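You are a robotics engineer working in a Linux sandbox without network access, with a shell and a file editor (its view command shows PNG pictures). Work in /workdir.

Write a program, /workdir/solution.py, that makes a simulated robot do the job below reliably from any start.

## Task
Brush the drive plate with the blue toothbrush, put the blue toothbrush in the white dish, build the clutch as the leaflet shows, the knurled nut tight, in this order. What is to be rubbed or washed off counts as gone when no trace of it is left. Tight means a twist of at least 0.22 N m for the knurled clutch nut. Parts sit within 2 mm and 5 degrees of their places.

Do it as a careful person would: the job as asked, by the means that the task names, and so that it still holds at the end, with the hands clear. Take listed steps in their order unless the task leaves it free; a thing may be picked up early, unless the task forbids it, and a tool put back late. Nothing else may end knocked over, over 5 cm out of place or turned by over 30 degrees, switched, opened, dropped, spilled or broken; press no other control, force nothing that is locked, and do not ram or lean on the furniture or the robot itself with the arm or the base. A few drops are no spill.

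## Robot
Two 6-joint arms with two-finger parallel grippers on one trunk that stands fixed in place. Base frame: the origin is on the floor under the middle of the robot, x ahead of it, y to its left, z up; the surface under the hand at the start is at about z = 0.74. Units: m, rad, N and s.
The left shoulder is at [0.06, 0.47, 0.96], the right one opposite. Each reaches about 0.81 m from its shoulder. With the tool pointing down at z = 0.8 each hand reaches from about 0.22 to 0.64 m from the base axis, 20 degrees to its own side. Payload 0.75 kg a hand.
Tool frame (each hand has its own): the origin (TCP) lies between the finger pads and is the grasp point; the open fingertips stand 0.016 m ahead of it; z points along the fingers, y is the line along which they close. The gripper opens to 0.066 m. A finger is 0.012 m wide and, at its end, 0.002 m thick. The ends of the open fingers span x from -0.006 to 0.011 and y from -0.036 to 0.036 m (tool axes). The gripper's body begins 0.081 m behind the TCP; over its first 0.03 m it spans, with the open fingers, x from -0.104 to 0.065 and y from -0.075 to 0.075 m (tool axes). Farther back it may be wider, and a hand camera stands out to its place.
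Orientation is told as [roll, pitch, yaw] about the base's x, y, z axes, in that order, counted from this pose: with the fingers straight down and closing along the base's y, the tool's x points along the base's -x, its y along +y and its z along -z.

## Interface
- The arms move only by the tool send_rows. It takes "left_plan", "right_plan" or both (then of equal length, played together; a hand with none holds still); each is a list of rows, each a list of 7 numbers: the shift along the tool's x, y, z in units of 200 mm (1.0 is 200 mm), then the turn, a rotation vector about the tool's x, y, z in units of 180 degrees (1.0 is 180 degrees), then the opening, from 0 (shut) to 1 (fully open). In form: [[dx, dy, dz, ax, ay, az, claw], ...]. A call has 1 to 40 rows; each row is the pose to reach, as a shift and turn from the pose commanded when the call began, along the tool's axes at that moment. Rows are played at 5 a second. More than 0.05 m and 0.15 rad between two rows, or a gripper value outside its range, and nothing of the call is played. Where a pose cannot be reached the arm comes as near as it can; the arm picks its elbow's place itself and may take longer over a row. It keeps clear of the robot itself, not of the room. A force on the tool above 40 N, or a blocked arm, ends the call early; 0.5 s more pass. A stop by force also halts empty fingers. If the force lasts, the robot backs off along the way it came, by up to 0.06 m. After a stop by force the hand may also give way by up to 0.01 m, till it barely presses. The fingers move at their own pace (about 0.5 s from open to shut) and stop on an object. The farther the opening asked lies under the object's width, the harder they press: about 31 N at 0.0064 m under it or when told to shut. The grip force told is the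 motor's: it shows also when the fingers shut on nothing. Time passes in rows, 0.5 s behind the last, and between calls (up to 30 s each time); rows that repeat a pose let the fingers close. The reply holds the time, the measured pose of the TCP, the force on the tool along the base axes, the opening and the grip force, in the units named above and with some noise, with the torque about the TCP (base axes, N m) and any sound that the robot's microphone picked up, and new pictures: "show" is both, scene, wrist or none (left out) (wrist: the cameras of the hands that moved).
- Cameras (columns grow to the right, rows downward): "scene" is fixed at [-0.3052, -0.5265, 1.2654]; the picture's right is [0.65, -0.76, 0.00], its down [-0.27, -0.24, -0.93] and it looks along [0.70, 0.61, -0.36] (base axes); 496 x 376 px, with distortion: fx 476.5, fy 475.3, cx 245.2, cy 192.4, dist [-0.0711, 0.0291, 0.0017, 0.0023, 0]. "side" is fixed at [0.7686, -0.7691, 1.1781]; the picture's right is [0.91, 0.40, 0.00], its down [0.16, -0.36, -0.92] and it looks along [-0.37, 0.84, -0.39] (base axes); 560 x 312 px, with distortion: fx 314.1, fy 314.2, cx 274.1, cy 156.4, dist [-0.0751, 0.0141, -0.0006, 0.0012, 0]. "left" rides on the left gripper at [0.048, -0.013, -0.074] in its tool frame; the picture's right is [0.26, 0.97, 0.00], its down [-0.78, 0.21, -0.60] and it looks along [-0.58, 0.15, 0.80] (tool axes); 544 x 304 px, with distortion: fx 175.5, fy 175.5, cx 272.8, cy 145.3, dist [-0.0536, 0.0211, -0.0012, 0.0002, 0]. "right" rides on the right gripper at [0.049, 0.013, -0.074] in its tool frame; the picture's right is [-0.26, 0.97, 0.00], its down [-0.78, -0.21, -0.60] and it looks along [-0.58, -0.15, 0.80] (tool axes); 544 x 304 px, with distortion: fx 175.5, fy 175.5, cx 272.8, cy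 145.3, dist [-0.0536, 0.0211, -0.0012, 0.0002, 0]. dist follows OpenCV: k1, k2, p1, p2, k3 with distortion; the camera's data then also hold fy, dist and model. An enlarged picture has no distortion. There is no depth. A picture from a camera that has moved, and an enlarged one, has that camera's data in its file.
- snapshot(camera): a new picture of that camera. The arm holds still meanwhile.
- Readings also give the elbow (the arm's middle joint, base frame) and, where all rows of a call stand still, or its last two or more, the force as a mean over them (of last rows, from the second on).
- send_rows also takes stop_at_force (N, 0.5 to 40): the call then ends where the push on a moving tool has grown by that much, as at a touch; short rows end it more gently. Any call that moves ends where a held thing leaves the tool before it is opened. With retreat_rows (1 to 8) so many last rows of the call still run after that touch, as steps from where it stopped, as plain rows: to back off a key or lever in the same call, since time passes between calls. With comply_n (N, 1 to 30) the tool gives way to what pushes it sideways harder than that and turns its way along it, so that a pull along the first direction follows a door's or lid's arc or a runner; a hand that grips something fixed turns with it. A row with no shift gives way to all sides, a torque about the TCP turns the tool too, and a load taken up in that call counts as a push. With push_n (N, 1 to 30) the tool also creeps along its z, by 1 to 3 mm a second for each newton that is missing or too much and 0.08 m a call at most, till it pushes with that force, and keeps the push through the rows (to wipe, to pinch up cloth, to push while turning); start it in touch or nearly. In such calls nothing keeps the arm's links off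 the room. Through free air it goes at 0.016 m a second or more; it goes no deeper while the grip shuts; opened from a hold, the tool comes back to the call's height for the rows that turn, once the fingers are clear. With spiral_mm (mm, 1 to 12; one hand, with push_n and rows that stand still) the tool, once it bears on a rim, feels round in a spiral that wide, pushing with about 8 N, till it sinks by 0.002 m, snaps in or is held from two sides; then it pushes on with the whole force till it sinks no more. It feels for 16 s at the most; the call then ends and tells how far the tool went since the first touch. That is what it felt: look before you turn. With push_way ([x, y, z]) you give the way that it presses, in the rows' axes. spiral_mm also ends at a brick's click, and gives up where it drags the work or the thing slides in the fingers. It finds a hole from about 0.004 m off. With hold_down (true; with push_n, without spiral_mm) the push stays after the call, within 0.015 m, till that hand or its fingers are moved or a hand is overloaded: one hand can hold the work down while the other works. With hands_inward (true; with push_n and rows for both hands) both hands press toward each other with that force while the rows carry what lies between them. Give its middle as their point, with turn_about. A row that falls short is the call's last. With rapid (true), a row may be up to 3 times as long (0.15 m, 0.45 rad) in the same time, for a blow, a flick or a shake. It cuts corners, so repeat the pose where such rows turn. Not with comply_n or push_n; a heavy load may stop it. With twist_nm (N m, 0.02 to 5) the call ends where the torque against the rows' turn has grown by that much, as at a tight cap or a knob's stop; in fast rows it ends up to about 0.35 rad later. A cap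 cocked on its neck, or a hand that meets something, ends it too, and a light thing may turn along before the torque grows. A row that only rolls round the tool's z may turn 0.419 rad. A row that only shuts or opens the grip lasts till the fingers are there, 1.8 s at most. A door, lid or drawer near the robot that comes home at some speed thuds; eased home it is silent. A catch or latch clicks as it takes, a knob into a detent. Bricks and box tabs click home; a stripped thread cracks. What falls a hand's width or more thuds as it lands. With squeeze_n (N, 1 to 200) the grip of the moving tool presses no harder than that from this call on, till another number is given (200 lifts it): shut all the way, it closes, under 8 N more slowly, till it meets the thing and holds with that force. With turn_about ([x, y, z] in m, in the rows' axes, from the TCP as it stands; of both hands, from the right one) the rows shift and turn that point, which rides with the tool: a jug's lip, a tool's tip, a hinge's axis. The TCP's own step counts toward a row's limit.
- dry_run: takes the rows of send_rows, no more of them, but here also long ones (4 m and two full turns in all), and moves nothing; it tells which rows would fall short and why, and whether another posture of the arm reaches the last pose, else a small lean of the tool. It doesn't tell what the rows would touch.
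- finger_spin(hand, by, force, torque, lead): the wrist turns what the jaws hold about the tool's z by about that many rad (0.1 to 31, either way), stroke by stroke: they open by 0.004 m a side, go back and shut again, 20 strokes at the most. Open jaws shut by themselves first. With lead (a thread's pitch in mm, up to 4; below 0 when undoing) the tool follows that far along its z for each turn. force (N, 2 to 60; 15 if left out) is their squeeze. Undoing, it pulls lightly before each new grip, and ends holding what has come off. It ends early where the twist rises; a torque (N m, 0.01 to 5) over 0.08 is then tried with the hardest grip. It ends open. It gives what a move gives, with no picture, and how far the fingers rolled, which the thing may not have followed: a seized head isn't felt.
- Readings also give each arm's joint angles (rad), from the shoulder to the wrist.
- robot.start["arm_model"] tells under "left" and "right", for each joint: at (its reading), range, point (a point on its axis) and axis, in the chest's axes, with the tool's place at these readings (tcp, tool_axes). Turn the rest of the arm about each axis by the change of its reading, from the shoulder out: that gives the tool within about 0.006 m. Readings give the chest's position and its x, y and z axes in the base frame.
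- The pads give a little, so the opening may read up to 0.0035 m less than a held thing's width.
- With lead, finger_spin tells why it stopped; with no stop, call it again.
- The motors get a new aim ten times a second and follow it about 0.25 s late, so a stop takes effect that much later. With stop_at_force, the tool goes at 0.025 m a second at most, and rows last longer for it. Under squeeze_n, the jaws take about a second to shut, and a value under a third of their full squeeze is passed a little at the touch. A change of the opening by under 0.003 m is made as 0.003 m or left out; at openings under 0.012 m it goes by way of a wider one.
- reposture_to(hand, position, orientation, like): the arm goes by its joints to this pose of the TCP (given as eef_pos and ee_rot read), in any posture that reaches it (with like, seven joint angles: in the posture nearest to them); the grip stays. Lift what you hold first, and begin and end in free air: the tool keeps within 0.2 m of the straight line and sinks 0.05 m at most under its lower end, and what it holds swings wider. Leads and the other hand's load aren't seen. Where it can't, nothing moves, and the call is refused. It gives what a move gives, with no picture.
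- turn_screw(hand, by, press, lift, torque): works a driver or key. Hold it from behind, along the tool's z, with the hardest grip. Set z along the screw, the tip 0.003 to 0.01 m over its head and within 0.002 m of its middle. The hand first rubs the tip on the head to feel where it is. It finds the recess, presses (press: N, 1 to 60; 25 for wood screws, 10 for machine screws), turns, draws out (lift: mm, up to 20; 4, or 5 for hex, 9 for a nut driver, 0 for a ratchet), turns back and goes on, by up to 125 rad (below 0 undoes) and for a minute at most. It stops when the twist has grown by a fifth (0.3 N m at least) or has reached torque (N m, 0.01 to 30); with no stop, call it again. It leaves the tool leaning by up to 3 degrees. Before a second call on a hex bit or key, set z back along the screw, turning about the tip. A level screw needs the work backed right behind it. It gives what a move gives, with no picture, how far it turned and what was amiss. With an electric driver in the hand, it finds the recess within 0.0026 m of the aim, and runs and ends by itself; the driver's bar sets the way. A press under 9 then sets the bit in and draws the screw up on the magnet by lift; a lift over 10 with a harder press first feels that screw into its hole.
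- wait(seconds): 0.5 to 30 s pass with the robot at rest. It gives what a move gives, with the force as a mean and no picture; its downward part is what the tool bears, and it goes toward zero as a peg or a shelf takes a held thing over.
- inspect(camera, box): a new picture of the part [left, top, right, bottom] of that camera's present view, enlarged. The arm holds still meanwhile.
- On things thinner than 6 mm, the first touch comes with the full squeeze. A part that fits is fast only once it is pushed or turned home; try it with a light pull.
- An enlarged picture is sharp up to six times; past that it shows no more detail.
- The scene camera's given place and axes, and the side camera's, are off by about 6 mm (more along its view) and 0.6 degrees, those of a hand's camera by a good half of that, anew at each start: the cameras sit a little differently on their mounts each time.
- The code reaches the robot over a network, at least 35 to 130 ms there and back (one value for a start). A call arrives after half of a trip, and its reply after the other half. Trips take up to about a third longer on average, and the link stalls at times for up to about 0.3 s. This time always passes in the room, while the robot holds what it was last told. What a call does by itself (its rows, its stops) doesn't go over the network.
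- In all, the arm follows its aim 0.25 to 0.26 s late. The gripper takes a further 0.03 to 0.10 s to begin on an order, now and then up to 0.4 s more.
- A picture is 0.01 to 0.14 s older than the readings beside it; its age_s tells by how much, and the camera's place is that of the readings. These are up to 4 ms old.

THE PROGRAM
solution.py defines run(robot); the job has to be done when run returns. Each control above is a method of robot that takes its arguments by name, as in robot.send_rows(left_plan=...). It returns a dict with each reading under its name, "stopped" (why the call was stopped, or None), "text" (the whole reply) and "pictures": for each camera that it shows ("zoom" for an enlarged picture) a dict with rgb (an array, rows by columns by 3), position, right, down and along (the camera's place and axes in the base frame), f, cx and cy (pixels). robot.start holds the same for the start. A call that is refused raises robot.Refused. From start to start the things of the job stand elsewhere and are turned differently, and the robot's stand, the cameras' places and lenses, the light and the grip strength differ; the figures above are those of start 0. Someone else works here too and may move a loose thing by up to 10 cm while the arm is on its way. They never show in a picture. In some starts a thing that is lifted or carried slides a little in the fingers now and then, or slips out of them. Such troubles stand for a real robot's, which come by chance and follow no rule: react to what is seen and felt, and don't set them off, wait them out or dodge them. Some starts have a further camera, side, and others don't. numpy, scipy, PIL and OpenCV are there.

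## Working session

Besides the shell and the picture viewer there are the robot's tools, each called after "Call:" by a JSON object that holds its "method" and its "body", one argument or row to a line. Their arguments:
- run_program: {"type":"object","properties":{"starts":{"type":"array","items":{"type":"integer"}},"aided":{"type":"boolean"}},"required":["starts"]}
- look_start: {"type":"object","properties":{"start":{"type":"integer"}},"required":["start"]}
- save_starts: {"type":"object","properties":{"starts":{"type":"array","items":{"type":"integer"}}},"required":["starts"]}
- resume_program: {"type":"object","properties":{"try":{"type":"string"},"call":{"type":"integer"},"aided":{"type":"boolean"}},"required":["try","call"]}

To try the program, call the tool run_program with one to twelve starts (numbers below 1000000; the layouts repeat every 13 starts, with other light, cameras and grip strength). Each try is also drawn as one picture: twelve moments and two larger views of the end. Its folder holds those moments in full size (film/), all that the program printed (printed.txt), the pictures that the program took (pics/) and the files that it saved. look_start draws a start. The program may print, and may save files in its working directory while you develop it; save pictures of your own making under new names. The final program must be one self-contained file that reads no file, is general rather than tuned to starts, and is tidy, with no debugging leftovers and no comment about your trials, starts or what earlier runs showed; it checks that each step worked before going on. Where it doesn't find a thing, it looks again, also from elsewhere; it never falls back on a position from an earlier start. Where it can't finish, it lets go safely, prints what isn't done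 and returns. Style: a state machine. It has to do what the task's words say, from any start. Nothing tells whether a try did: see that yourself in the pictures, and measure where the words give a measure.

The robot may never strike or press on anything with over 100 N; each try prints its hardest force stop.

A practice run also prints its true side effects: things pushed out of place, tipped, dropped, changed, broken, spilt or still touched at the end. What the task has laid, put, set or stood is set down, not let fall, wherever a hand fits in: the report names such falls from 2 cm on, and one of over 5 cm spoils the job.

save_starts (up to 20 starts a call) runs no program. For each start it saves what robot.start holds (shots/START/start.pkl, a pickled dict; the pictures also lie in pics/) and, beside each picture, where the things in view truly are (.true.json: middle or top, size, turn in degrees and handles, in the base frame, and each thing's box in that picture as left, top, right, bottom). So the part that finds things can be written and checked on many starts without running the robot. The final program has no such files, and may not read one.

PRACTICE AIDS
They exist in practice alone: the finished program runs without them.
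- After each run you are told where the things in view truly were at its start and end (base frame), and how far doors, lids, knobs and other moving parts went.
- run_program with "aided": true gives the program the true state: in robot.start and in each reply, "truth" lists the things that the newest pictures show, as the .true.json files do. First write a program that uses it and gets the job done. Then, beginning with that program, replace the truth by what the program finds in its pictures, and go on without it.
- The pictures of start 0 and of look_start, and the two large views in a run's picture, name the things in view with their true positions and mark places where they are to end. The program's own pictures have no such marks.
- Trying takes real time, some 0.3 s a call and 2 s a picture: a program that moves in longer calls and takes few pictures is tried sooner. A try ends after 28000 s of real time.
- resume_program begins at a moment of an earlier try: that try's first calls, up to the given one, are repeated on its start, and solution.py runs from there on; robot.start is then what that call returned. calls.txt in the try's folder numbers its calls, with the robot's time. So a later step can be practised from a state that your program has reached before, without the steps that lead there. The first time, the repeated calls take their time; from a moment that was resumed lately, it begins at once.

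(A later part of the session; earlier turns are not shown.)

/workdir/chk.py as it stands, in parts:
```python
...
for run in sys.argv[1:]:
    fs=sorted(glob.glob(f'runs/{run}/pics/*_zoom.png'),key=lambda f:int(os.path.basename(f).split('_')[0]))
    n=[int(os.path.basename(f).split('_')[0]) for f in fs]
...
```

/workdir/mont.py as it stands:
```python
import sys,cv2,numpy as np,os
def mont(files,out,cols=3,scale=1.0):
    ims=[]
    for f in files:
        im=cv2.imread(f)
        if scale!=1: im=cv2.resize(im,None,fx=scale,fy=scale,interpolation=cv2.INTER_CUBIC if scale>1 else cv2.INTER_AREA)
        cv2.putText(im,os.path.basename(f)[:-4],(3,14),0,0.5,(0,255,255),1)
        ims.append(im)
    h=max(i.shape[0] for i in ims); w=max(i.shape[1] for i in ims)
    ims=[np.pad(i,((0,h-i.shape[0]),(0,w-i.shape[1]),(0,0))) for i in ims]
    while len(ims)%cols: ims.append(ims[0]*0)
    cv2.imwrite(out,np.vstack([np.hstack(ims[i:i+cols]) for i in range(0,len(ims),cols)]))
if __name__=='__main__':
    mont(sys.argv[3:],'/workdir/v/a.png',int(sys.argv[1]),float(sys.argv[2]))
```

```bash
cd /workdir; L(){ ls runs/$1/pics/*.png | sed 's/.*\///;s/_zoom.png//' | sort -n | tail -$2 | tr '\n' ' '; echo; }; L 049_start305 95; L 049_start301 26; L 049_start306 48; grep -v -E "(send_rows|inspect)$" runs/049_start302/calls.txt | head
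```

```text
223 224 243 244 263 264 285 288 290 292 294 300 302 306 308 315 317 324 325 335 337 339 350 352 358 359 368 371 373 385 388 394 395 402 404 406 413 416 422 423 433 435 437 447 449 454 455 465 466 468 470 479 481 486 487 496 497 499 501 512 514 519 520 528 529 531 533 541 543 548 549 559 560 562 563 565 566 569 572 575 578 581 584 587 591 594 597 600 603 606 609 612 615 618 621 
631 632 634 636 644 647 651 652 659 660 662 664 670 672 679 680 693 695 697 706 708 714 715 725 728 811 
572 578 579 582 584 590 593 598 599 606 607 610 612 621 624 629 630 639 640 642 644 649 654 657 663 665 668 669 680 682 684 691 696 699 701 703 705 707 719 724 726 738 741 746 747 758 760 838 
```

```bash
cd /workdir && A=runs/049_start305/pics; python3 mont.py 4 0.85 $(for n in 531 533 541 543 548 549 559 560 562 563 565 566; do echo $A/${n}_zoom.png; done); sed -n 495,525p runs/049_start305/calls.txt | tr '\n' ';'
```

```text
495 1199.4 s send_rows;496 1201.8 s send_rows;497 1204.2 s send_rows;498 1206.5 s send_rows;499 1208.7 s send_rows;500 1209.6 s send_rows;501 1210.6 s send_rows;502 1212.0 s send_rows;503 1213.9 s send_rows;504 1214.0 s inspect;505 1214.2 s inspect;506 1216.7 s send_rows;507 1216.7 s inspect;508 1216.9 s inspect;509 1219.8 s send_rows;510 1219.8 s inspect;511 1220.1 s inspect;512 1221.8 s send_rows;513 1224.8 s send_rows;514 1224.8 s inspect;515 1226.7 s send_rows;516 1228.4 s send_rows;517 1228.5 s inspect;518 1230.4 s send_rows;519 1232.0 s send_rows;520 1232.1 s inspect;521 1233.5 s send_rows;522 1234.9 s send_rows;523 1235.0 s inspect;524 1236.9 s send_rows;525 1238.5 s send_rows;
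```

View /workdir/v/a.png

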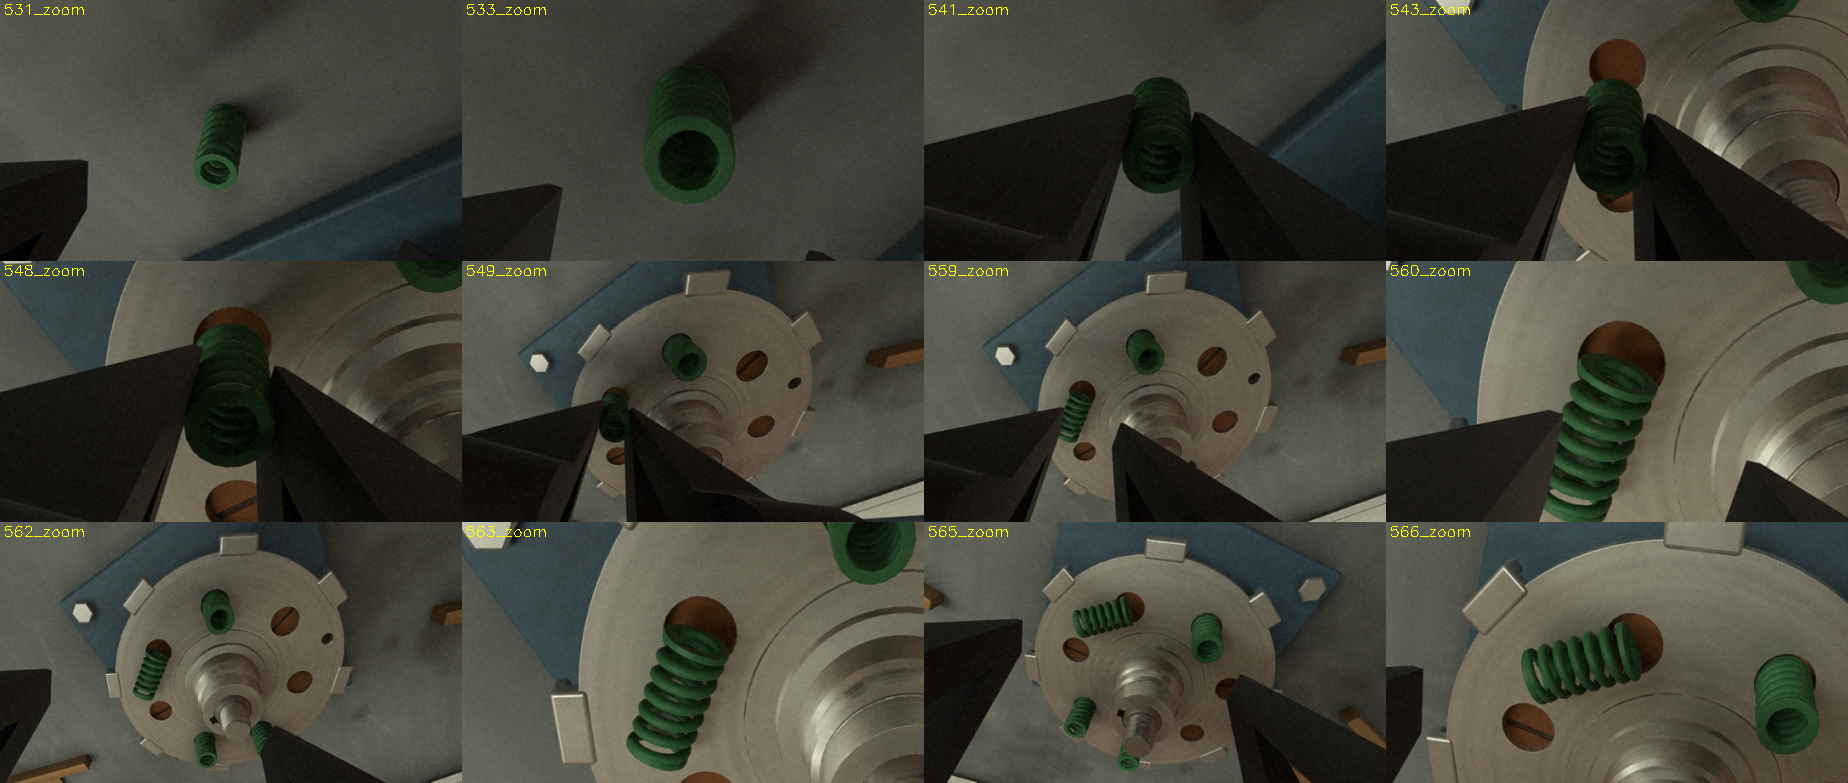

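```bash
cd /workdir && A=runs/049_start301/pics; python3 mont.py 4 0.85 $(for n in 652 659 672 680 693 715 728 811; do echo $A/${n}_zoom.png; done); sed -n 130,200p src/i_a_world.py; cat t21.py t45.py | head -70; sed -n 140,200p src/d_parts.py; ls runs/049_start302/pics/*.png | sed 's/.*\///;s/_zoom.png//' | sort -n | awk '$1>280 && $1<460' | tr '\n' ' '
```

```text
        rim = thing.kind.points[np.linalg.norm(thing.kind.points[:, :2], axis=1) > 0.9 * thing.kind.radius]
        rim = np.r_[rim, rim * [0.85, 0.85, 1]]
        while (room := self.clearance(move(thing.T, rim), [thing])) > 2 * MM:
            thing.T = shifted(thing.T, -UP * room)
        if thing.kind in (SPRING, NUT) and thing.T[2, 3] < TABLE + 3 * MM:
            thing.T[2, 3] = thing.level = TABLE

    def crowding(self, T, width, thing):
        """How tight a pose is for the hand that is at a thing; infinite if it does not fit.
        At a disc, the fingertips come right down on what lies below."""
        points = move(T, finger_points(width)) + UP * (4 if thing.kind in DISCS else 0.5) * MM
        fingers = self.clearance(points, [thing], 4 * MM)
        room = self.clearance(move(T, BODY)) if fingers > 0 else 0.0
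        if room < 1 * MM:
            return np.inf
        return 2 * (1 - fingers / (4 * MM)) ** 2 + 2 * (1 - room / (20 * MM)) ** 2 + AWKWARD * (room < 6 * MM)

    def free_spots(self, thing, shoulders, prop=None):
        """Places with room for a thing, the best for arms with these shoulders first.
        With a prop, they are those at which the thing overlaps its rim."""
        taken = np.vstack([other.points[:, :2] for other in self.things if other not in (thing, prop)])
        outline = outline_of(self.ground)
        spots = np.mgrid[0.2:0.8:0.01, -0.6:0.7:0.01].reshape(2, -1).T
        if prop:
            spots = (prop.middle + polar(95 * MM, spokes(48)))[:, :2]
        spots = spots[[cv2.pointPolygonTest(outline, tuple(spot.tolist()), False) > 0 for spot in spots]]
        room = cKDTree(taken).query(spots)[0] - thing.kind.radius
        far = np.max([np.linalg.norm(spots - shoulder[:2], axis=1) for shoulder in shoulders], 0)
        cost = 4 * (1 - room / 0.035).clip(0) ** 2 + ((far - 0.5) / 0.1).clip(0) ** 2
        chosen = []
        for index in np.argsort(cost):
            if room[index] > 4 * MM and all(length(spots[index] - spot[:2]) > 0.025 for spot in chosen):
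                chosen.append(np.r_[spots[index], TABLE])
            if len(chosen) == 6:
                break
        return chosen


def outline_of(points):
    return cv2.convexHull(points[:, :2].astype(np.float32))


def within(points, place):
    """Whether a place lies within the outline of some points, seen from above."""
    return cv2.pointPolygonTest(outline_of(points), tuple(place[:2].tolist()), False) > 0
# multi-posture recognition of dropped discs on logged pictures
from lib import *
import pickle,sys,time
np.set_printoptions(precision=1,suppress=True,linewidth=190)
def load(l):
    v=View(dict(rgb=l['rgb'],f=l['f'],cx=l['c'][0],cy=l['c'][1],right=l['told'][:3,0],down=l['told'][:3,1],along=l['told'][:3,2],position=l['told'][:3,3])); v.free=np.unpackbits(l['free'])[:v.free.size].reshape(v.free.shape); return v
if __name__=='__main__':
  for run,idx,jig in (('032_start64',(79,80,108,110),(.521,.224)),('032_start53',(71,),(.618,.068)),('031_start43',(73,75,127),None)):
    D=pickle.load(open(f'runs/{run}/log.pkl','rb'))['log']
    for i in idx:
        l=D[i]; kind=STEEL if 'steel' in l['tag'] else FRICTION; v=load(l); prior=l.get('prior',D[i-1].get('prior')); back=inv(l['cam'])
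        hid=[(JIG.shape,back@flat(*jig,TABLE))] if jig else []
        th=Thing(kind,prior,None); out=[]; t=time.time()
        for lean in np.r_[[[0,0,0]],polar(.2,spokes(6)),polar(.4,spokes(10))]:
            th.T=pose(prior[:3,3],rot(lean)@flat(0,0,0,yaw_of(prior))[:3,:3]); f=locate(v,kind.shape,back@th.T,th.spread(12*MM,3*DEG)+scatter(.5*MM,.3*DEG),hid); out.append((f.share,l['cam']@f.T))
        s,T=max(out,key=lambda o:o[0]); th.T=T; f=locate(v,kind.shape,back@T,th.spread(4*MM,np.pi)+scatter(.5*MM,.3*DEG),hid); T=l['cam']@f.T
        print(run,i,' '.join('%.0f'%(o[0]*100) for o in out),'-> %.2f'%f.share,(T[:3,3]-UP*TABLE)*1e3,'%.0f'%(tilt_of(T)/DEG),'%.1fs'%(time.time()-t))
# hunt on logged survey pictures
from t32 import *
from t21 import load
class H(Hand):
    def __init__(s,l,jig): s.world=World(); s.world.things=[Thing(JIG,flat(*jig,TABLE))]; s.held=None; s.l=l; s.calibration=s; s.errors=np.zeros(17)
    def doubt(s,*a): return scatter(1*MM,.3*DEG)
    def camera(s,v): return s.l['cam']
    def view(s,*a): return True
    def picture(s,*a): return load(s.l)
    def bearing(s,p): return 0
def tr(l,name):
    t=l['truth']; t=t if isinstance(t,list) else t['things']; return [x for x in t if x['name']==name]
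def centre(l,v):
    r=l['cam'][:3,:3]@v.rays(v.size/2); return l['cam'][:3,3]+r*(TABLE-l['cam'][2,3])/r[2]
if __name__=='__main__':
    D=pickle.load(open('runs/042_start98/log.pkl','rb'))['log']
    for i in range(40,56):
        l=D[i]; v=load(l); h=H(l,(.516,.123)); kind=FRICTION; cam=l['cam']; p=np.array([.429,.145,.767]); t=time.time()
        px=v.pixels(move(inv(cam),p))
        if not v.open_at(px): continue
        place=np.array([.508,.128,0])
        ms=[v.match(kind.shape,inv(cam)@T,110,blur=2.0,step=2) for height in np.arange(4,80,14)*MM for T,_ in Thing(kind,flat(*place[:2],TABLE+height)).postures(0.,.8)]
        ms.sort(key=lambda m:-m[0]); d=[length(v.pixels(T[:3,3])-px) for _,T in ms]; k=next((k for k in range(len(d)) if d[k]<8),None)
        print(i,px.round(),'top %.2f'%ms[0][0],((cam@ms[0][1])[:3,3]*1e3).round(),'first true',k,k is not None and '%.2f'%ms[k][0],'%.1fs'%(time.time()-t))
def disc_rest_shape():
    s, both = Shape(np.pi), spokes(2)
    for y in (24, 32):
        s.line((-50, y, 14), (50, y, 14), 40, turns=both)
    s.line((50, 24, 14), (50, 32, 14), 4, turns=both)
    s.line((10, -22, 4), (10, 22, 4), 18, turns=both)
    s.block((-50, 24, 0), (50, 32, 14))
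    s.block((-50, -32, 0), (50, -24, 14))
    s.block((-10, -24, 0), (10, 24, 4))
    return s


def dish_shape():
    s, both = Shape(np.pi), spokes(2)
    s.line((-108, 50, 19), (108, 50, 19), 60, turns=both)
    s.line((120, -38, 19), (120, 38, 19), 24, turns=both)
    s.block((-120, -50, 0), (120, 50, 4))
    for sign in (1, -1):
        s.block((-120, 47.5 * sign - 2.5, 0), (120, 47.5 * sign + 2.5, 20))
        s.block((117.5 * sign - 2.5, -50, 0), (117.5 * sign + 2.5, 50, 20))
    return s


def leaflet_shape():
    """The board, from the middle of its lower edge."""
    s = Shape(2 * np.pi)
    s.block((0, -215, 0), (15, 215, 300))
    return s


def clutch_shape():
    """The room that the finished clutch takes up on the jig."""
    s = Shape()
    for radius, top in ((61, 60), (47, 81), (21, 91)):
        s.body(0, radius, 45, top)
    return s


class Kind:
    """A sort of thing: its shape, how many the job has, its weight and its extent."""

    def __init__(self, name, shape, count=1, weight=0.0):
        self.name, self.shape, self.count, self.weight = name, shape, count, weight
        self.points = shape.hull()
        self.radius = np.linalg.norm(self.points[:, :2], axis=1).max()
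        self.height = self.points[:, 2].max()
        self.reach = np.hypot(self.radius, self.height)
        self.box = (self.points.max(0) + self.points.min(0)) / 2, np.ptp(self.points, axis=0) / 2


JIG = Kind("jig", jig_shape())
FRICTION = Kind("friction disc", friction_shape(), 2)
STEEL = Kind("steel disc", steel_shape())
PLATE = Kind("drive plate", plate_shape(), weight=3.0)
COVER = Kind("spring cover", cover_shape(), weight=0.9)
NUT = Kind("knurled nut", nut_shape(), weight=0.6)
SPRING = Kind("spring", spring_shape(), 7)
BRUSH = Kind("toothbrush", brush_shape())
BRUSH_REST = Kind("brush rest", brush_rest_shape())
DISC_REST = Kind("disc rest", disc_rest_shape(), 3)
DISH = Kind("dish", dish_shape())
287 291 293 303 304 323 325 327 329 331 334 340 342 346 348 357 359 365 367 379 381 390 392 398 399 409 414 416 418 421 426 428 437 440 446 448 454 455 
```

View /workdir/v/a.png

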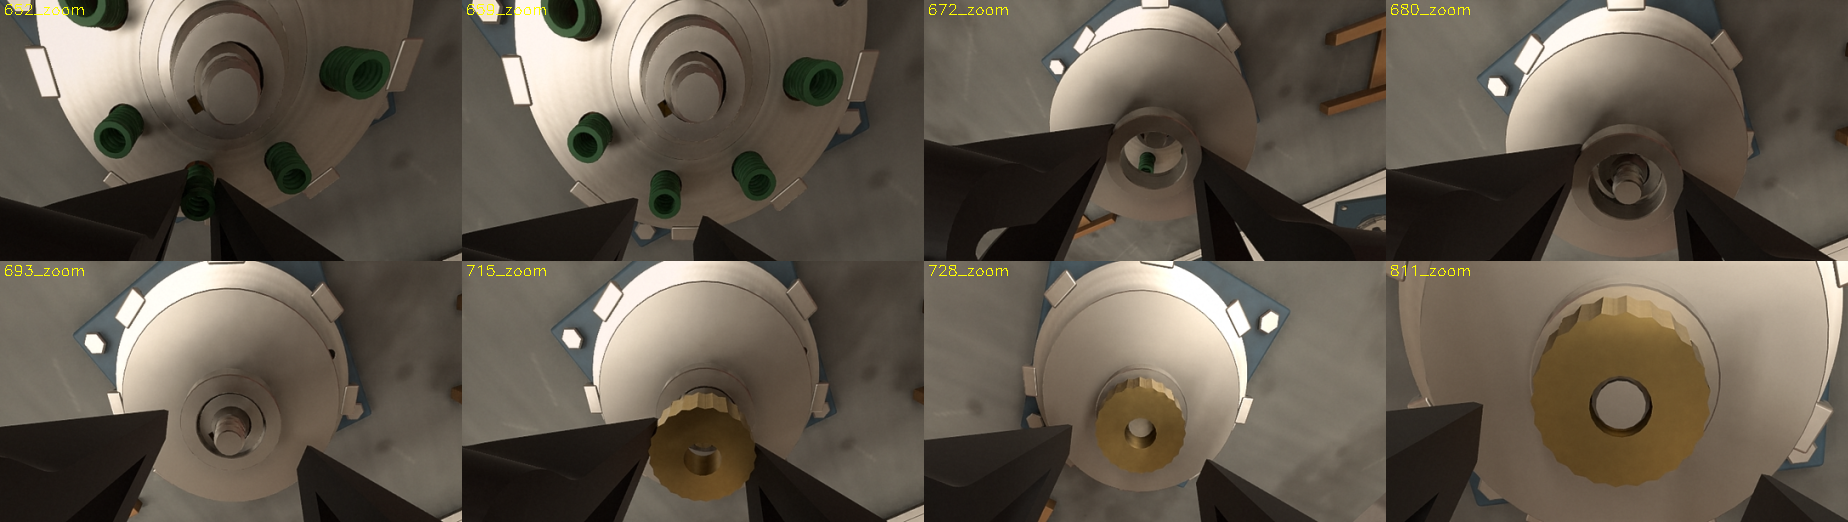

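```bash
cd /workdir && ls src bak | head -100 && wc -l src/* solution.py && cmp solution.py bak/final_20a.py && echo same
```

```text
bak:
final_19b.py
final_19b_13of13.py
final_20a.py
src_ctx11a
src_ctx13a
src_ctx14a
src_ctx15a
src_ctx15b
src_ctx16a
src_ctx16b
src_ctx18a
src_ctx18b
src_ctx19a
src_ctx19b
src_ctx20a
src_ctx7
src_ctx8
src_ctx9

src:
a_geom.py
b_kin.py
c_shape.py
d_parts.py
e_view.py
f_hand.py
g_arm.py
h_map.py
i_a_world.py
i_b_chart.py
j_plan.py
k_hand.py
l_team.py
m_job.py
    94 src/a_geom.py
    50 src/b_kin.py
   117 src/c_shape.py
   204 src/d_parts.py
   183 src/e_view.py
    73 src/f_hand.py
   216 src/g_arm.py
   111 src/h_map.py
   174 src/i_a_world.py
   175 src/i_b_chart.py
   287 src/j_plan.py
   364 src/k_hand.py
   123 src/l_team.py
   547 src/m_job.py
  2695 solution.py
  5413 total
same
```

```bash
cd /workdir && cat src/j_plan*
```

```text
# ----------------------------------------------------------------------------- grips

class Grip:
    """A way to hold a part: the tool's pose in the part's frame, and the openings for it."""

    def __init__(self, T, width, gap, cost=0.0, slack=1 * MM, flush=False):
        self.T, self.width, self.opening = T, width, min(width + 2 * gap, OPENING)
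        self.cost = cost
        self.slack = slack          # by how much its height may be off
        self.flush = flush          # the fingertips stand on what the part lies on


def pinch(middle, heading, tilt, low):
    """The tool's pose that has the pads' middle line at a point, and their ends at height low."""
    pad = finger_corners(0.0, 1)[[0, 1, 5, 4]] @ leaning(0, tilt).T
    pad[:, 2] += (lift := low - pad[:, 2].min())
    across = [a[0] + (b[0] - a[0]) * (middle[2] - a[2]) / (b[2] - a[2])
              for a, b in zip(pad, np.roll(pad, -1, 0)) if (a[2] - middle[2]) * (b[2] - middle[2]) < 0]
    return flat(middle[0], middle[1], 0, heading) @ pose((-np.mean(across), 0, lift), leaning(0, tilt))


TILTS = np.array([0, 10, 18, 25, 30, 35, 40, 45, 50]) * DEG
HEADINGS = spokes(24)

# For the round parts: width, room beside each finger, slack, and the choices of the fingertips'
# height, the height of the hold and their cost.
ROUND_GRIPS = {PLATE: (28.4, 9, 3, [(18, 28, 0)]), COVER: (40, 9, 1.5, [(5, 9, 0)]),
               NUT: (35, 9, 1.5, [(3.5, 9, 0)]), SPRING: (10.4, 8, 1.8, [(11, 17, 0), (15, 19, 1)])}
# For the discs: the inner and outer radius of the wall, at the tabs or teeth and between them.
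WALL_GRIPS = {FRICTION: [(30.8, 54.45), (30.8, 49.45)], STEEL: [(26.65, 50), (30.35, 50)]}


def grips_for(thing):
    """All the ways to take a thing as it lies, the best first."""
    if thing.lying and thing.kind is SPRING:
        hold = move(thing.T, UP * 15 * MM) - UP * SPRING.radius
        ground = inv(thing.T) @ flat(*hold, np.arctan2(thing.T[1, 2], thing.T[0, 2]) + np.pi)
        return [Grip(ground @ pinch((0, 0, SPRING.radius), 0, tilt, 1.5 * MM), 10.4 * MM, 8 * MM)
                for tilt in np.arange(35, 60, 5) * DEG]
    if thing.lying and thing.kind is BRUSH:
        head = move(thing.T, BRUSH_HEAD) * [1, 1, 0]
        ground = inv(thing.T) @ flat(*head[:2], TABLE, yaw_of(thing.T))
        return [Grip(ground @ pinch(UP * 7 * MM, heading, tilt, 0), 13 * MM, 8 * MM, flush=True)
                for tilt in TILTS[:5:2] for heading in spokes(2)]
    return usual_grips(thing.kind)


@cache
def usual_grips(kind):
    if kind is BRUSH:
        grips = [Grip(pinch(BRUSH_HOLD, heading, tilt, 11 * MM), 12 * MM, 10 * MM, tilt ** 2 + 2 * heading, 1.3 * MM)
                 for tilt in TILTS[:6] for heading in spokes(2)]
    elif kind in DISCS:
        grips = wall_grips(kind)
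    else:
        width, gap, slack, holds = ROUND_GRIPS[kind]
        grips = [Grip(pinch((0, 0, hold * MM), heading, tilt, low * MM), width * MM, gap * MM,
                      cost + 2 * tilt ** 2, slack * MM)
                 for low, hold, cost in holds for tilt in TILTS for heading in HEADINGS]
    return sorted(grips, key=lambda grip: grip.cost)


def wall_grips(kind):
    """A disc is too wide for the hand, so it is taken by its wall: one finger goes into its bore.
    The hold is sure only where the fingertips reach below the disc or stand square on the ground.
    At a tooth, only a well slanted finger keeps clear of the jig's stud."""
    below = max(1.2 * MM, 4 * MM - kind.height)
    for index, angle in enumerate(spokes(2 * round(2 * np.pi / kind.shape.period))):
        inner, outer = np.array(WALL_GRIPS[kind][index % 2]) * MM
        middle = polar((inner + outer) / 2, angle, kind.height / 2)
        for heading, tilt in product((angle + np.pi / 2, angle - np.pi / 2), TILTS):
            cost = 3 * (index % 2) + 2 * tilt ** 2 + 1.5 * (inner < 28 * MM and tilt < 33 * DEG)
            yield Grip(pinch(middle, heading, tilt, -below), outer - inner, 5.5 * MM, cost)
            yield Grip(pinch(middle, heading, tilt, 0), outer - inner, 5.5 * MM,
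                       cost + 4 + AWKWARD * min(2.0, tilt / TILTS[1]), flush=True)


BRUSH_HOLD = np.array([67, 0, 17.5]) * MM       # over the bristles, so that they settle flat on the work
BRUSH_HEAD, BRUSH_TAIL = np.array([[70, 0, 13], [-95, 0, 22]]) * MM
BRISTLES = np.array([67, 0, 5.3]) * MM
SCRUBBING = pose(axes=rot([0, -3.2 * DEG, 0])) @ pose(-BRISTLES)    # the brush, from the middle of the bristles
BRISTLE_RIM = np.array([(x, y, 0) for x in (-22, -11, 0, 11, 22) for y in (-6, 6)]) * MM
# The choices for a brush stroke: its radius on the plate, its angle off the wanted one, half its
# length, and the brush's turn from the arm's direction.
STROKES = np.array(list(product((34, 38, 42, 47, 52), (0, -12, 12, -24, 24), (16, 12, 9),
                                range(-135, 136, 15)))) * [MM, DEG, MM, DEG]


def righting_path(grasp):
    """The tool's poses that lay a fallen toothbrush on its bristles, with its head at the origin.
    From its side it is rolled. From its back it is stood on its tail, just past the upright,
    and swivels in the fingers as they sink."""
    if abs(grasp[2, 1]) > 0.7:
        axes = rot([0, -4 * DEG, 0]) @ rot([-54 * DEG * np.sign(grasp[1, 2]), 0, 0])
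        return np.array([pose(UP * 15 * MM, axes) @ pose(-BRUSH_HEAD) @ grasp])
    pitches = np.linspace(82, 8, 25) * DEG
    poses = [pose((-0.175, 0, 0), rot([0, -pitch, 0])) @ pose(-BRUSH_TAIL) for pitch in pitches]
    axes = (poses[0] @ grasp)[:3, :3]
    tilt = np.arctan2(-axes[0, 2], -axes[2, 2])
    return np.array([pose(move(T, BRUSH_HEAD) - UP * 5 * MM * np.sin(pitch),
                          rot([0, -tilt * max(0, 1 - pitch / 1.25), 0]) @ axes)
                     @ pose(-move(inv(grasp), BRUSH_HEAD)) for T, pitch in zip(poses, pitches)])


class Planner:
    """Chooses grips, places and strokes that the arms can reach and that leave room for the hand."""

    def __init__(self, world):
        self.world = world
        self.failed = []            # poses of the tool at which a taking went wrong

    def cost(self, arm, T, width, rise, thing):
        """The cost of a pose of the tool that is come down on from a height. A stretched arm lands less surely."""
        cost = arm.strain(T)
        if cost < np.inf:
            cost += 0.3 * arm.strain(shifted(T, UP * rise)) + max(0.0, (arm.chain.stretch(T) - 0.545) / 0.025) ** 2
        if cost < np.inf:
            cost += self.world.crowding(T, width, thing)
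        return cost

    def taking(self, arm, thing, grip):
        T = thing.T @ grip.T
        cost = grip.cost + self.cost(arm, T, grip.opening, 30 * MM, thing)
        if cost < np.inf and thing.kind in DISCS:
            tips = np.r_[finger_points(grip.opening, 12 * MM), finger_points(grip.width, 12 * MM)]
            room = self.world.clearance(move(T, tips) + UP * 2.5 * MM * grip.flush, [thing], 3 * MM)
            cost += (2 - room / (1.5 * MM)) ** 2 if room > 0.5 * MM else np.inf
        return cost + sum(2 for other in self.failed if length(step_of(inv(T) @ other) / ALIKE) < 1)

    def taking_later(self, arm, thing):
        """The least cost of taking a thing once the clutch stands on the jig."""
        self.world.things.append(Thing(CLUTCH, self.world.one(JIG).T))
        cost = self.best(arm, thing, lambda grip: (0.0, None))[2]
        self.world.things.pop()
        return cost

    def placing(self, arm, thing, places, rise=30 * MM):
        """A function that tells for a grip on the thing the least cost of the places, and that place."""
        @cache
        def cost(numbers, width):
            return self.cost(arm, np.reshape(numbers, (4, 4)), width + 5 * MM, rise, thing)

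        return cache(lambda grip: min(((cost(tuple((place @ grip.T).round(5).ravel()), grip.width), place)
                                       for place in places), key=lambda option: option[0], default=(np.inf, None)))

    def best(self, arm, thing, placing, limit=np.inf):
        """The best grip on a thing for placing it, the place, and their cost, if that is below the limit."""
        best = None, None, np.inf
        for grip in grips_for(thing):
            if grip.cost >= limit:
                break
            if grip.cost + arm.strain(thing.T @ grip.T) < limit and grip.cost + placing(grip)[0] < limit:
                cost = self.taking(arm, thing, grip) + placing(grip)[0]
                if cost < limit:
                    best, limit = (grip, placing(grip)[1], cost), cost
        return best

    def place_for(self, hand, places, rise):
        """The best of the places for the thing as it lies in the hand; None if none will do."""
        costs = [self.cost(hand, place @ hand.grasp, hand.width + 5 * MM, rise, hand.held) for place in places]
        return places[int(np.argmin(costs))] if min(costs, default=np.inf) < np.inf else None

    def stands(self, thing, shoulders):
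        """The poses in which a thing may be put by. A disc may also lean on the drive plate's rim,
        which leaves room for the fingertips beneath it."""
        stands = [flat(*spot) for spot in self.world.free_spots(thing, shoulders)]
        for plate in self.world.all(PLATE) if thing.kind in DISCS else []:
            for spot in self.world.free_spots(thing, shoulders, plate):
                stands.append(pose(spot + UP * 50 * MM * LEAN, rot(unit(np.cross(plate.middle - spot, UP)) * LEAN)))
        return stands

    def shift(self, hand, thing, user, onward, limit=np.inf):
        """The grip and the place with which a hand best puts a part ready for its user, and their cost.
        onward(part, limit) tells the cost of the work that is to follow."""
        best, period = (None, None, np.inf), thing.kind.shape.period or HEADINGS[1]
        least = self.best(hand, thing, lambda grip: (0.0, None), limit)[2]
        for stand, first in product(self.stands(thing, [hand.chain.shoulder, user.chain.shoulder]),
                                    np.arange(0, period - 0.01, max(HEADINGS[1], period / 12))):
            if least >= limit:
                break
            places = [stand @ flat(0, 0, 0, yaw) for yaw in spokes(round(2 * np.pi / period), first)]
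            self.world.things.remove(thing)
            later = onward(Thing(thing.kind, places[0]), limit - least)
            self.world.things.append(thing)
            if later < limit - least:
                placing = self.placing(hand, thing, [shifted(place, UP * MM) for place in places])
                grip, place, cost = self.best(hand, thing, placing, limit - later)
                if grip:
                    best, limit = (grip, shifted(place, -UP * MM), later + cost), later + cost - 0.1
        return best

    def coaxing(self, hand, disc):
        """The grip, in the jig's frame, whose inner finger stands on the hub within the high side
        of a hanging disc, and draws that side over the hub's edge as it closes; None if there is none."""
        jig = self.world.one(JIG).T
        T, options = inv(jig) @ disc.T, []
        high = -T[:2, 3] - 40 * MM * T[:2, 2]
        for aside, side, tilt in product(np.array([0, -15, 15, -30, 30]) * DEG, (1, -1), TILTS):
            angle = np.arctan2(high[1], high[0]) + aside
            start = (WALL_GRIPS[disc.kind][0][0] - 3.5) * MM + T[:3, 3] @ polar(1, angle)
            pull, low = min(32 * MM - start, 16 * MM), HUB_TOP + 0.8 * MM
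            grip = Grip(pinch(polar(start + pull + 15 * MM, angle, low + MM), angle + side * np.pi / 2, tilt, low),
                        30 * MM, pull, flush=True)
            cost = self.cost(hand, jig @ grip.T, grip.opening, 30 * MM, disc)
            options.append((cost + 6 * aside ** 2 + tilt ** 2, grip))
        cost, grip = min(options, key=lambda option: option[0])
        return grip if cost < np.inf else None

    def twisting(self, hand, plate):
        """The grip on the hub of the seated drive plate, higher than its springs; None if there is none."""
        grips = [Grip(shifted(grip.T, UP * 8.5 * MM), grip.width, 7 * MM, grip.cost, 1.5 * MM)
                 for grip in usual_grips(PLATE)]
        cost, grip = min(((self.taking(hand, plate, grip), grip) for grip in grips), key=lambda option: option[0])
        return grip if cost < np.inf else None

    def righting(self, hand, brush, grasp):
        """The cost of laying a fallen toothbrush on its bristles, and the best place for its head."""
        path = righting_path(grasp)[::-3]
        body = np.vstack([move(T, np.r_[BODY, WRIST]) for T in path])
        strip = np.mgrid[-185:32:12, -6:7:12, 4:5].reshape(3, -1).T * MM
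        best, ground = (np.inf, None), outline_of(self.world.ground)
        for x, y, yaw in product(np.arange(0.2, 0.75, 0.02), np.arange(-0.6, 0.3, 0.02), HEADINGS):
            place, cost = flat(x, y, TABLE, yaw), 0.0
            if (min(cv2.pointPolygonTest(ground, end[:2], True) for end in move(place, strip[[0, -1]])) < -25 * MM
                    or any((cost := max(cost, hand.strain(place @ T, 2.3))) >= best[0] for T in path)):
                continue
            room = min(self.world.clearance(move(place, strip), [brush], floor=False),
                       self.world.clearance(move(place, body), [brush]))
            if room > 6 * MM:
                best = min(best, (cost + (20 * MM - room) / (4 * MM), place), key=lambda option: option[0])
        return best

    def rubbing(self, hand, plate, grasp):
        """The cost of a brush stroke on each eighth of the plate's place, from the arm's far side on."""
        home = hand.bearing(plate.middle) - yaw_of(plate.T)
        return np.array([self.stroke(hand, plate, home + angle, grasp)[2] for angle in spokes(8, np.pi / 8)])

    def stroke(self, hand, plate, angle, grasp):
        """The tool's pose in the middle of a brush stroke near an angle on the plate, half its length,
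        and its cost. Strokes swing about the shoulder, whose lag then tells how hard the bristles bear."""
        radius, off, half, aside = STROKES.T
        middle = move(plate.T, polar(radius, angle + off, FACE))
        home = np.arctan2(*(middle - hand.chain.shoulder).T[1::-1])
        way = polar(half, home + np.pi / 2)
        points = np.r_[finger_points(14 * MM), move(inv(grasp), BRUSH.points)]

        def from_hub(points):
            """How far from the plate's axis points that ride with the bristles come, in each stroke."""
            passed = ((middle - plate.middle)[:, None] + way[:, None] * [[-1], [0], [1]]) @ [[1], [1j], [0]]
            return np.abs(passed + np.exp(1j * (home + aside))[:, None, None] * (points @ [1, 1j, 0]))

        riding, swept = move(SCRUBBING @ grasp, points), from_hub(BRISTLE_RIM)
        costs = (off / 0.3) ** 2 + (16 * MM - half) / (10 * MM) + (swept.max((1, 2)) - 54 * MM).clip(0) / (12 * MM)
        costs[swept.min((1, 2)) < 20.5 * MM] = np.inf
        costs[from_hub(riding[riding[:, 2] < PLATE.height]).min((1, 2)) < 18 * MM] = np.inf
        ignore, best = [plate] + self.world.all(BRUSH), (None, 0.0, AWKWARD)
        for k in np.argsort(costs):
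            if costs[k] >= best[2]:
                break
            T = flat(*middle[k], home[k] + aside[k]) @ SCRUBBING @ grasp
            cost = costs[k] + hand.strain(T)
            if cost < best[2]:
                passed = np.vstack([move(T, points) + side * way[k] for side in (-1, 1)] + [move(T, BODY)])
                if self.world.clearance(passed + UP * 5 * MM, ignore) > 8 * MM:
                    best = T, half[k], cost
        return best

    def turns(self, hand, nut):
        """The grip on the nut that allows the longest turns, and the yaws from and to which it turns."""
        home, options = hand.bearing(nut.middle), []
        for tilt in TILTS:
            grasp, ends = pinch((0, 0, 9 * MM), 0, tilt, 3.5 * MM), []
            for way in (5 * DEG, -5 * DEG):
                yaw = home
                while abs(yaw - home) < 2.3 and self.cost(hand, flat(*nut.T[:3, 3], yaw + way) @ grasp,
                                                          NUT_OPENING, 10 * MM, nut) < 6:
                    yaw += way
                ends.append(yaw)
            options.append((ends[0] - ends[1] - tilt, grasp, *ends))
        return max(options, key=lambda option: option[0])[1:]


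ALIKE = np.repeat([10 * MM, 0.3], 3)        # poses that differ by less count as the same
NUT_OPENING = 46 * MM
LEAN = 4.3 * DEG            # of a disc that lies on the drive plate's rim
```

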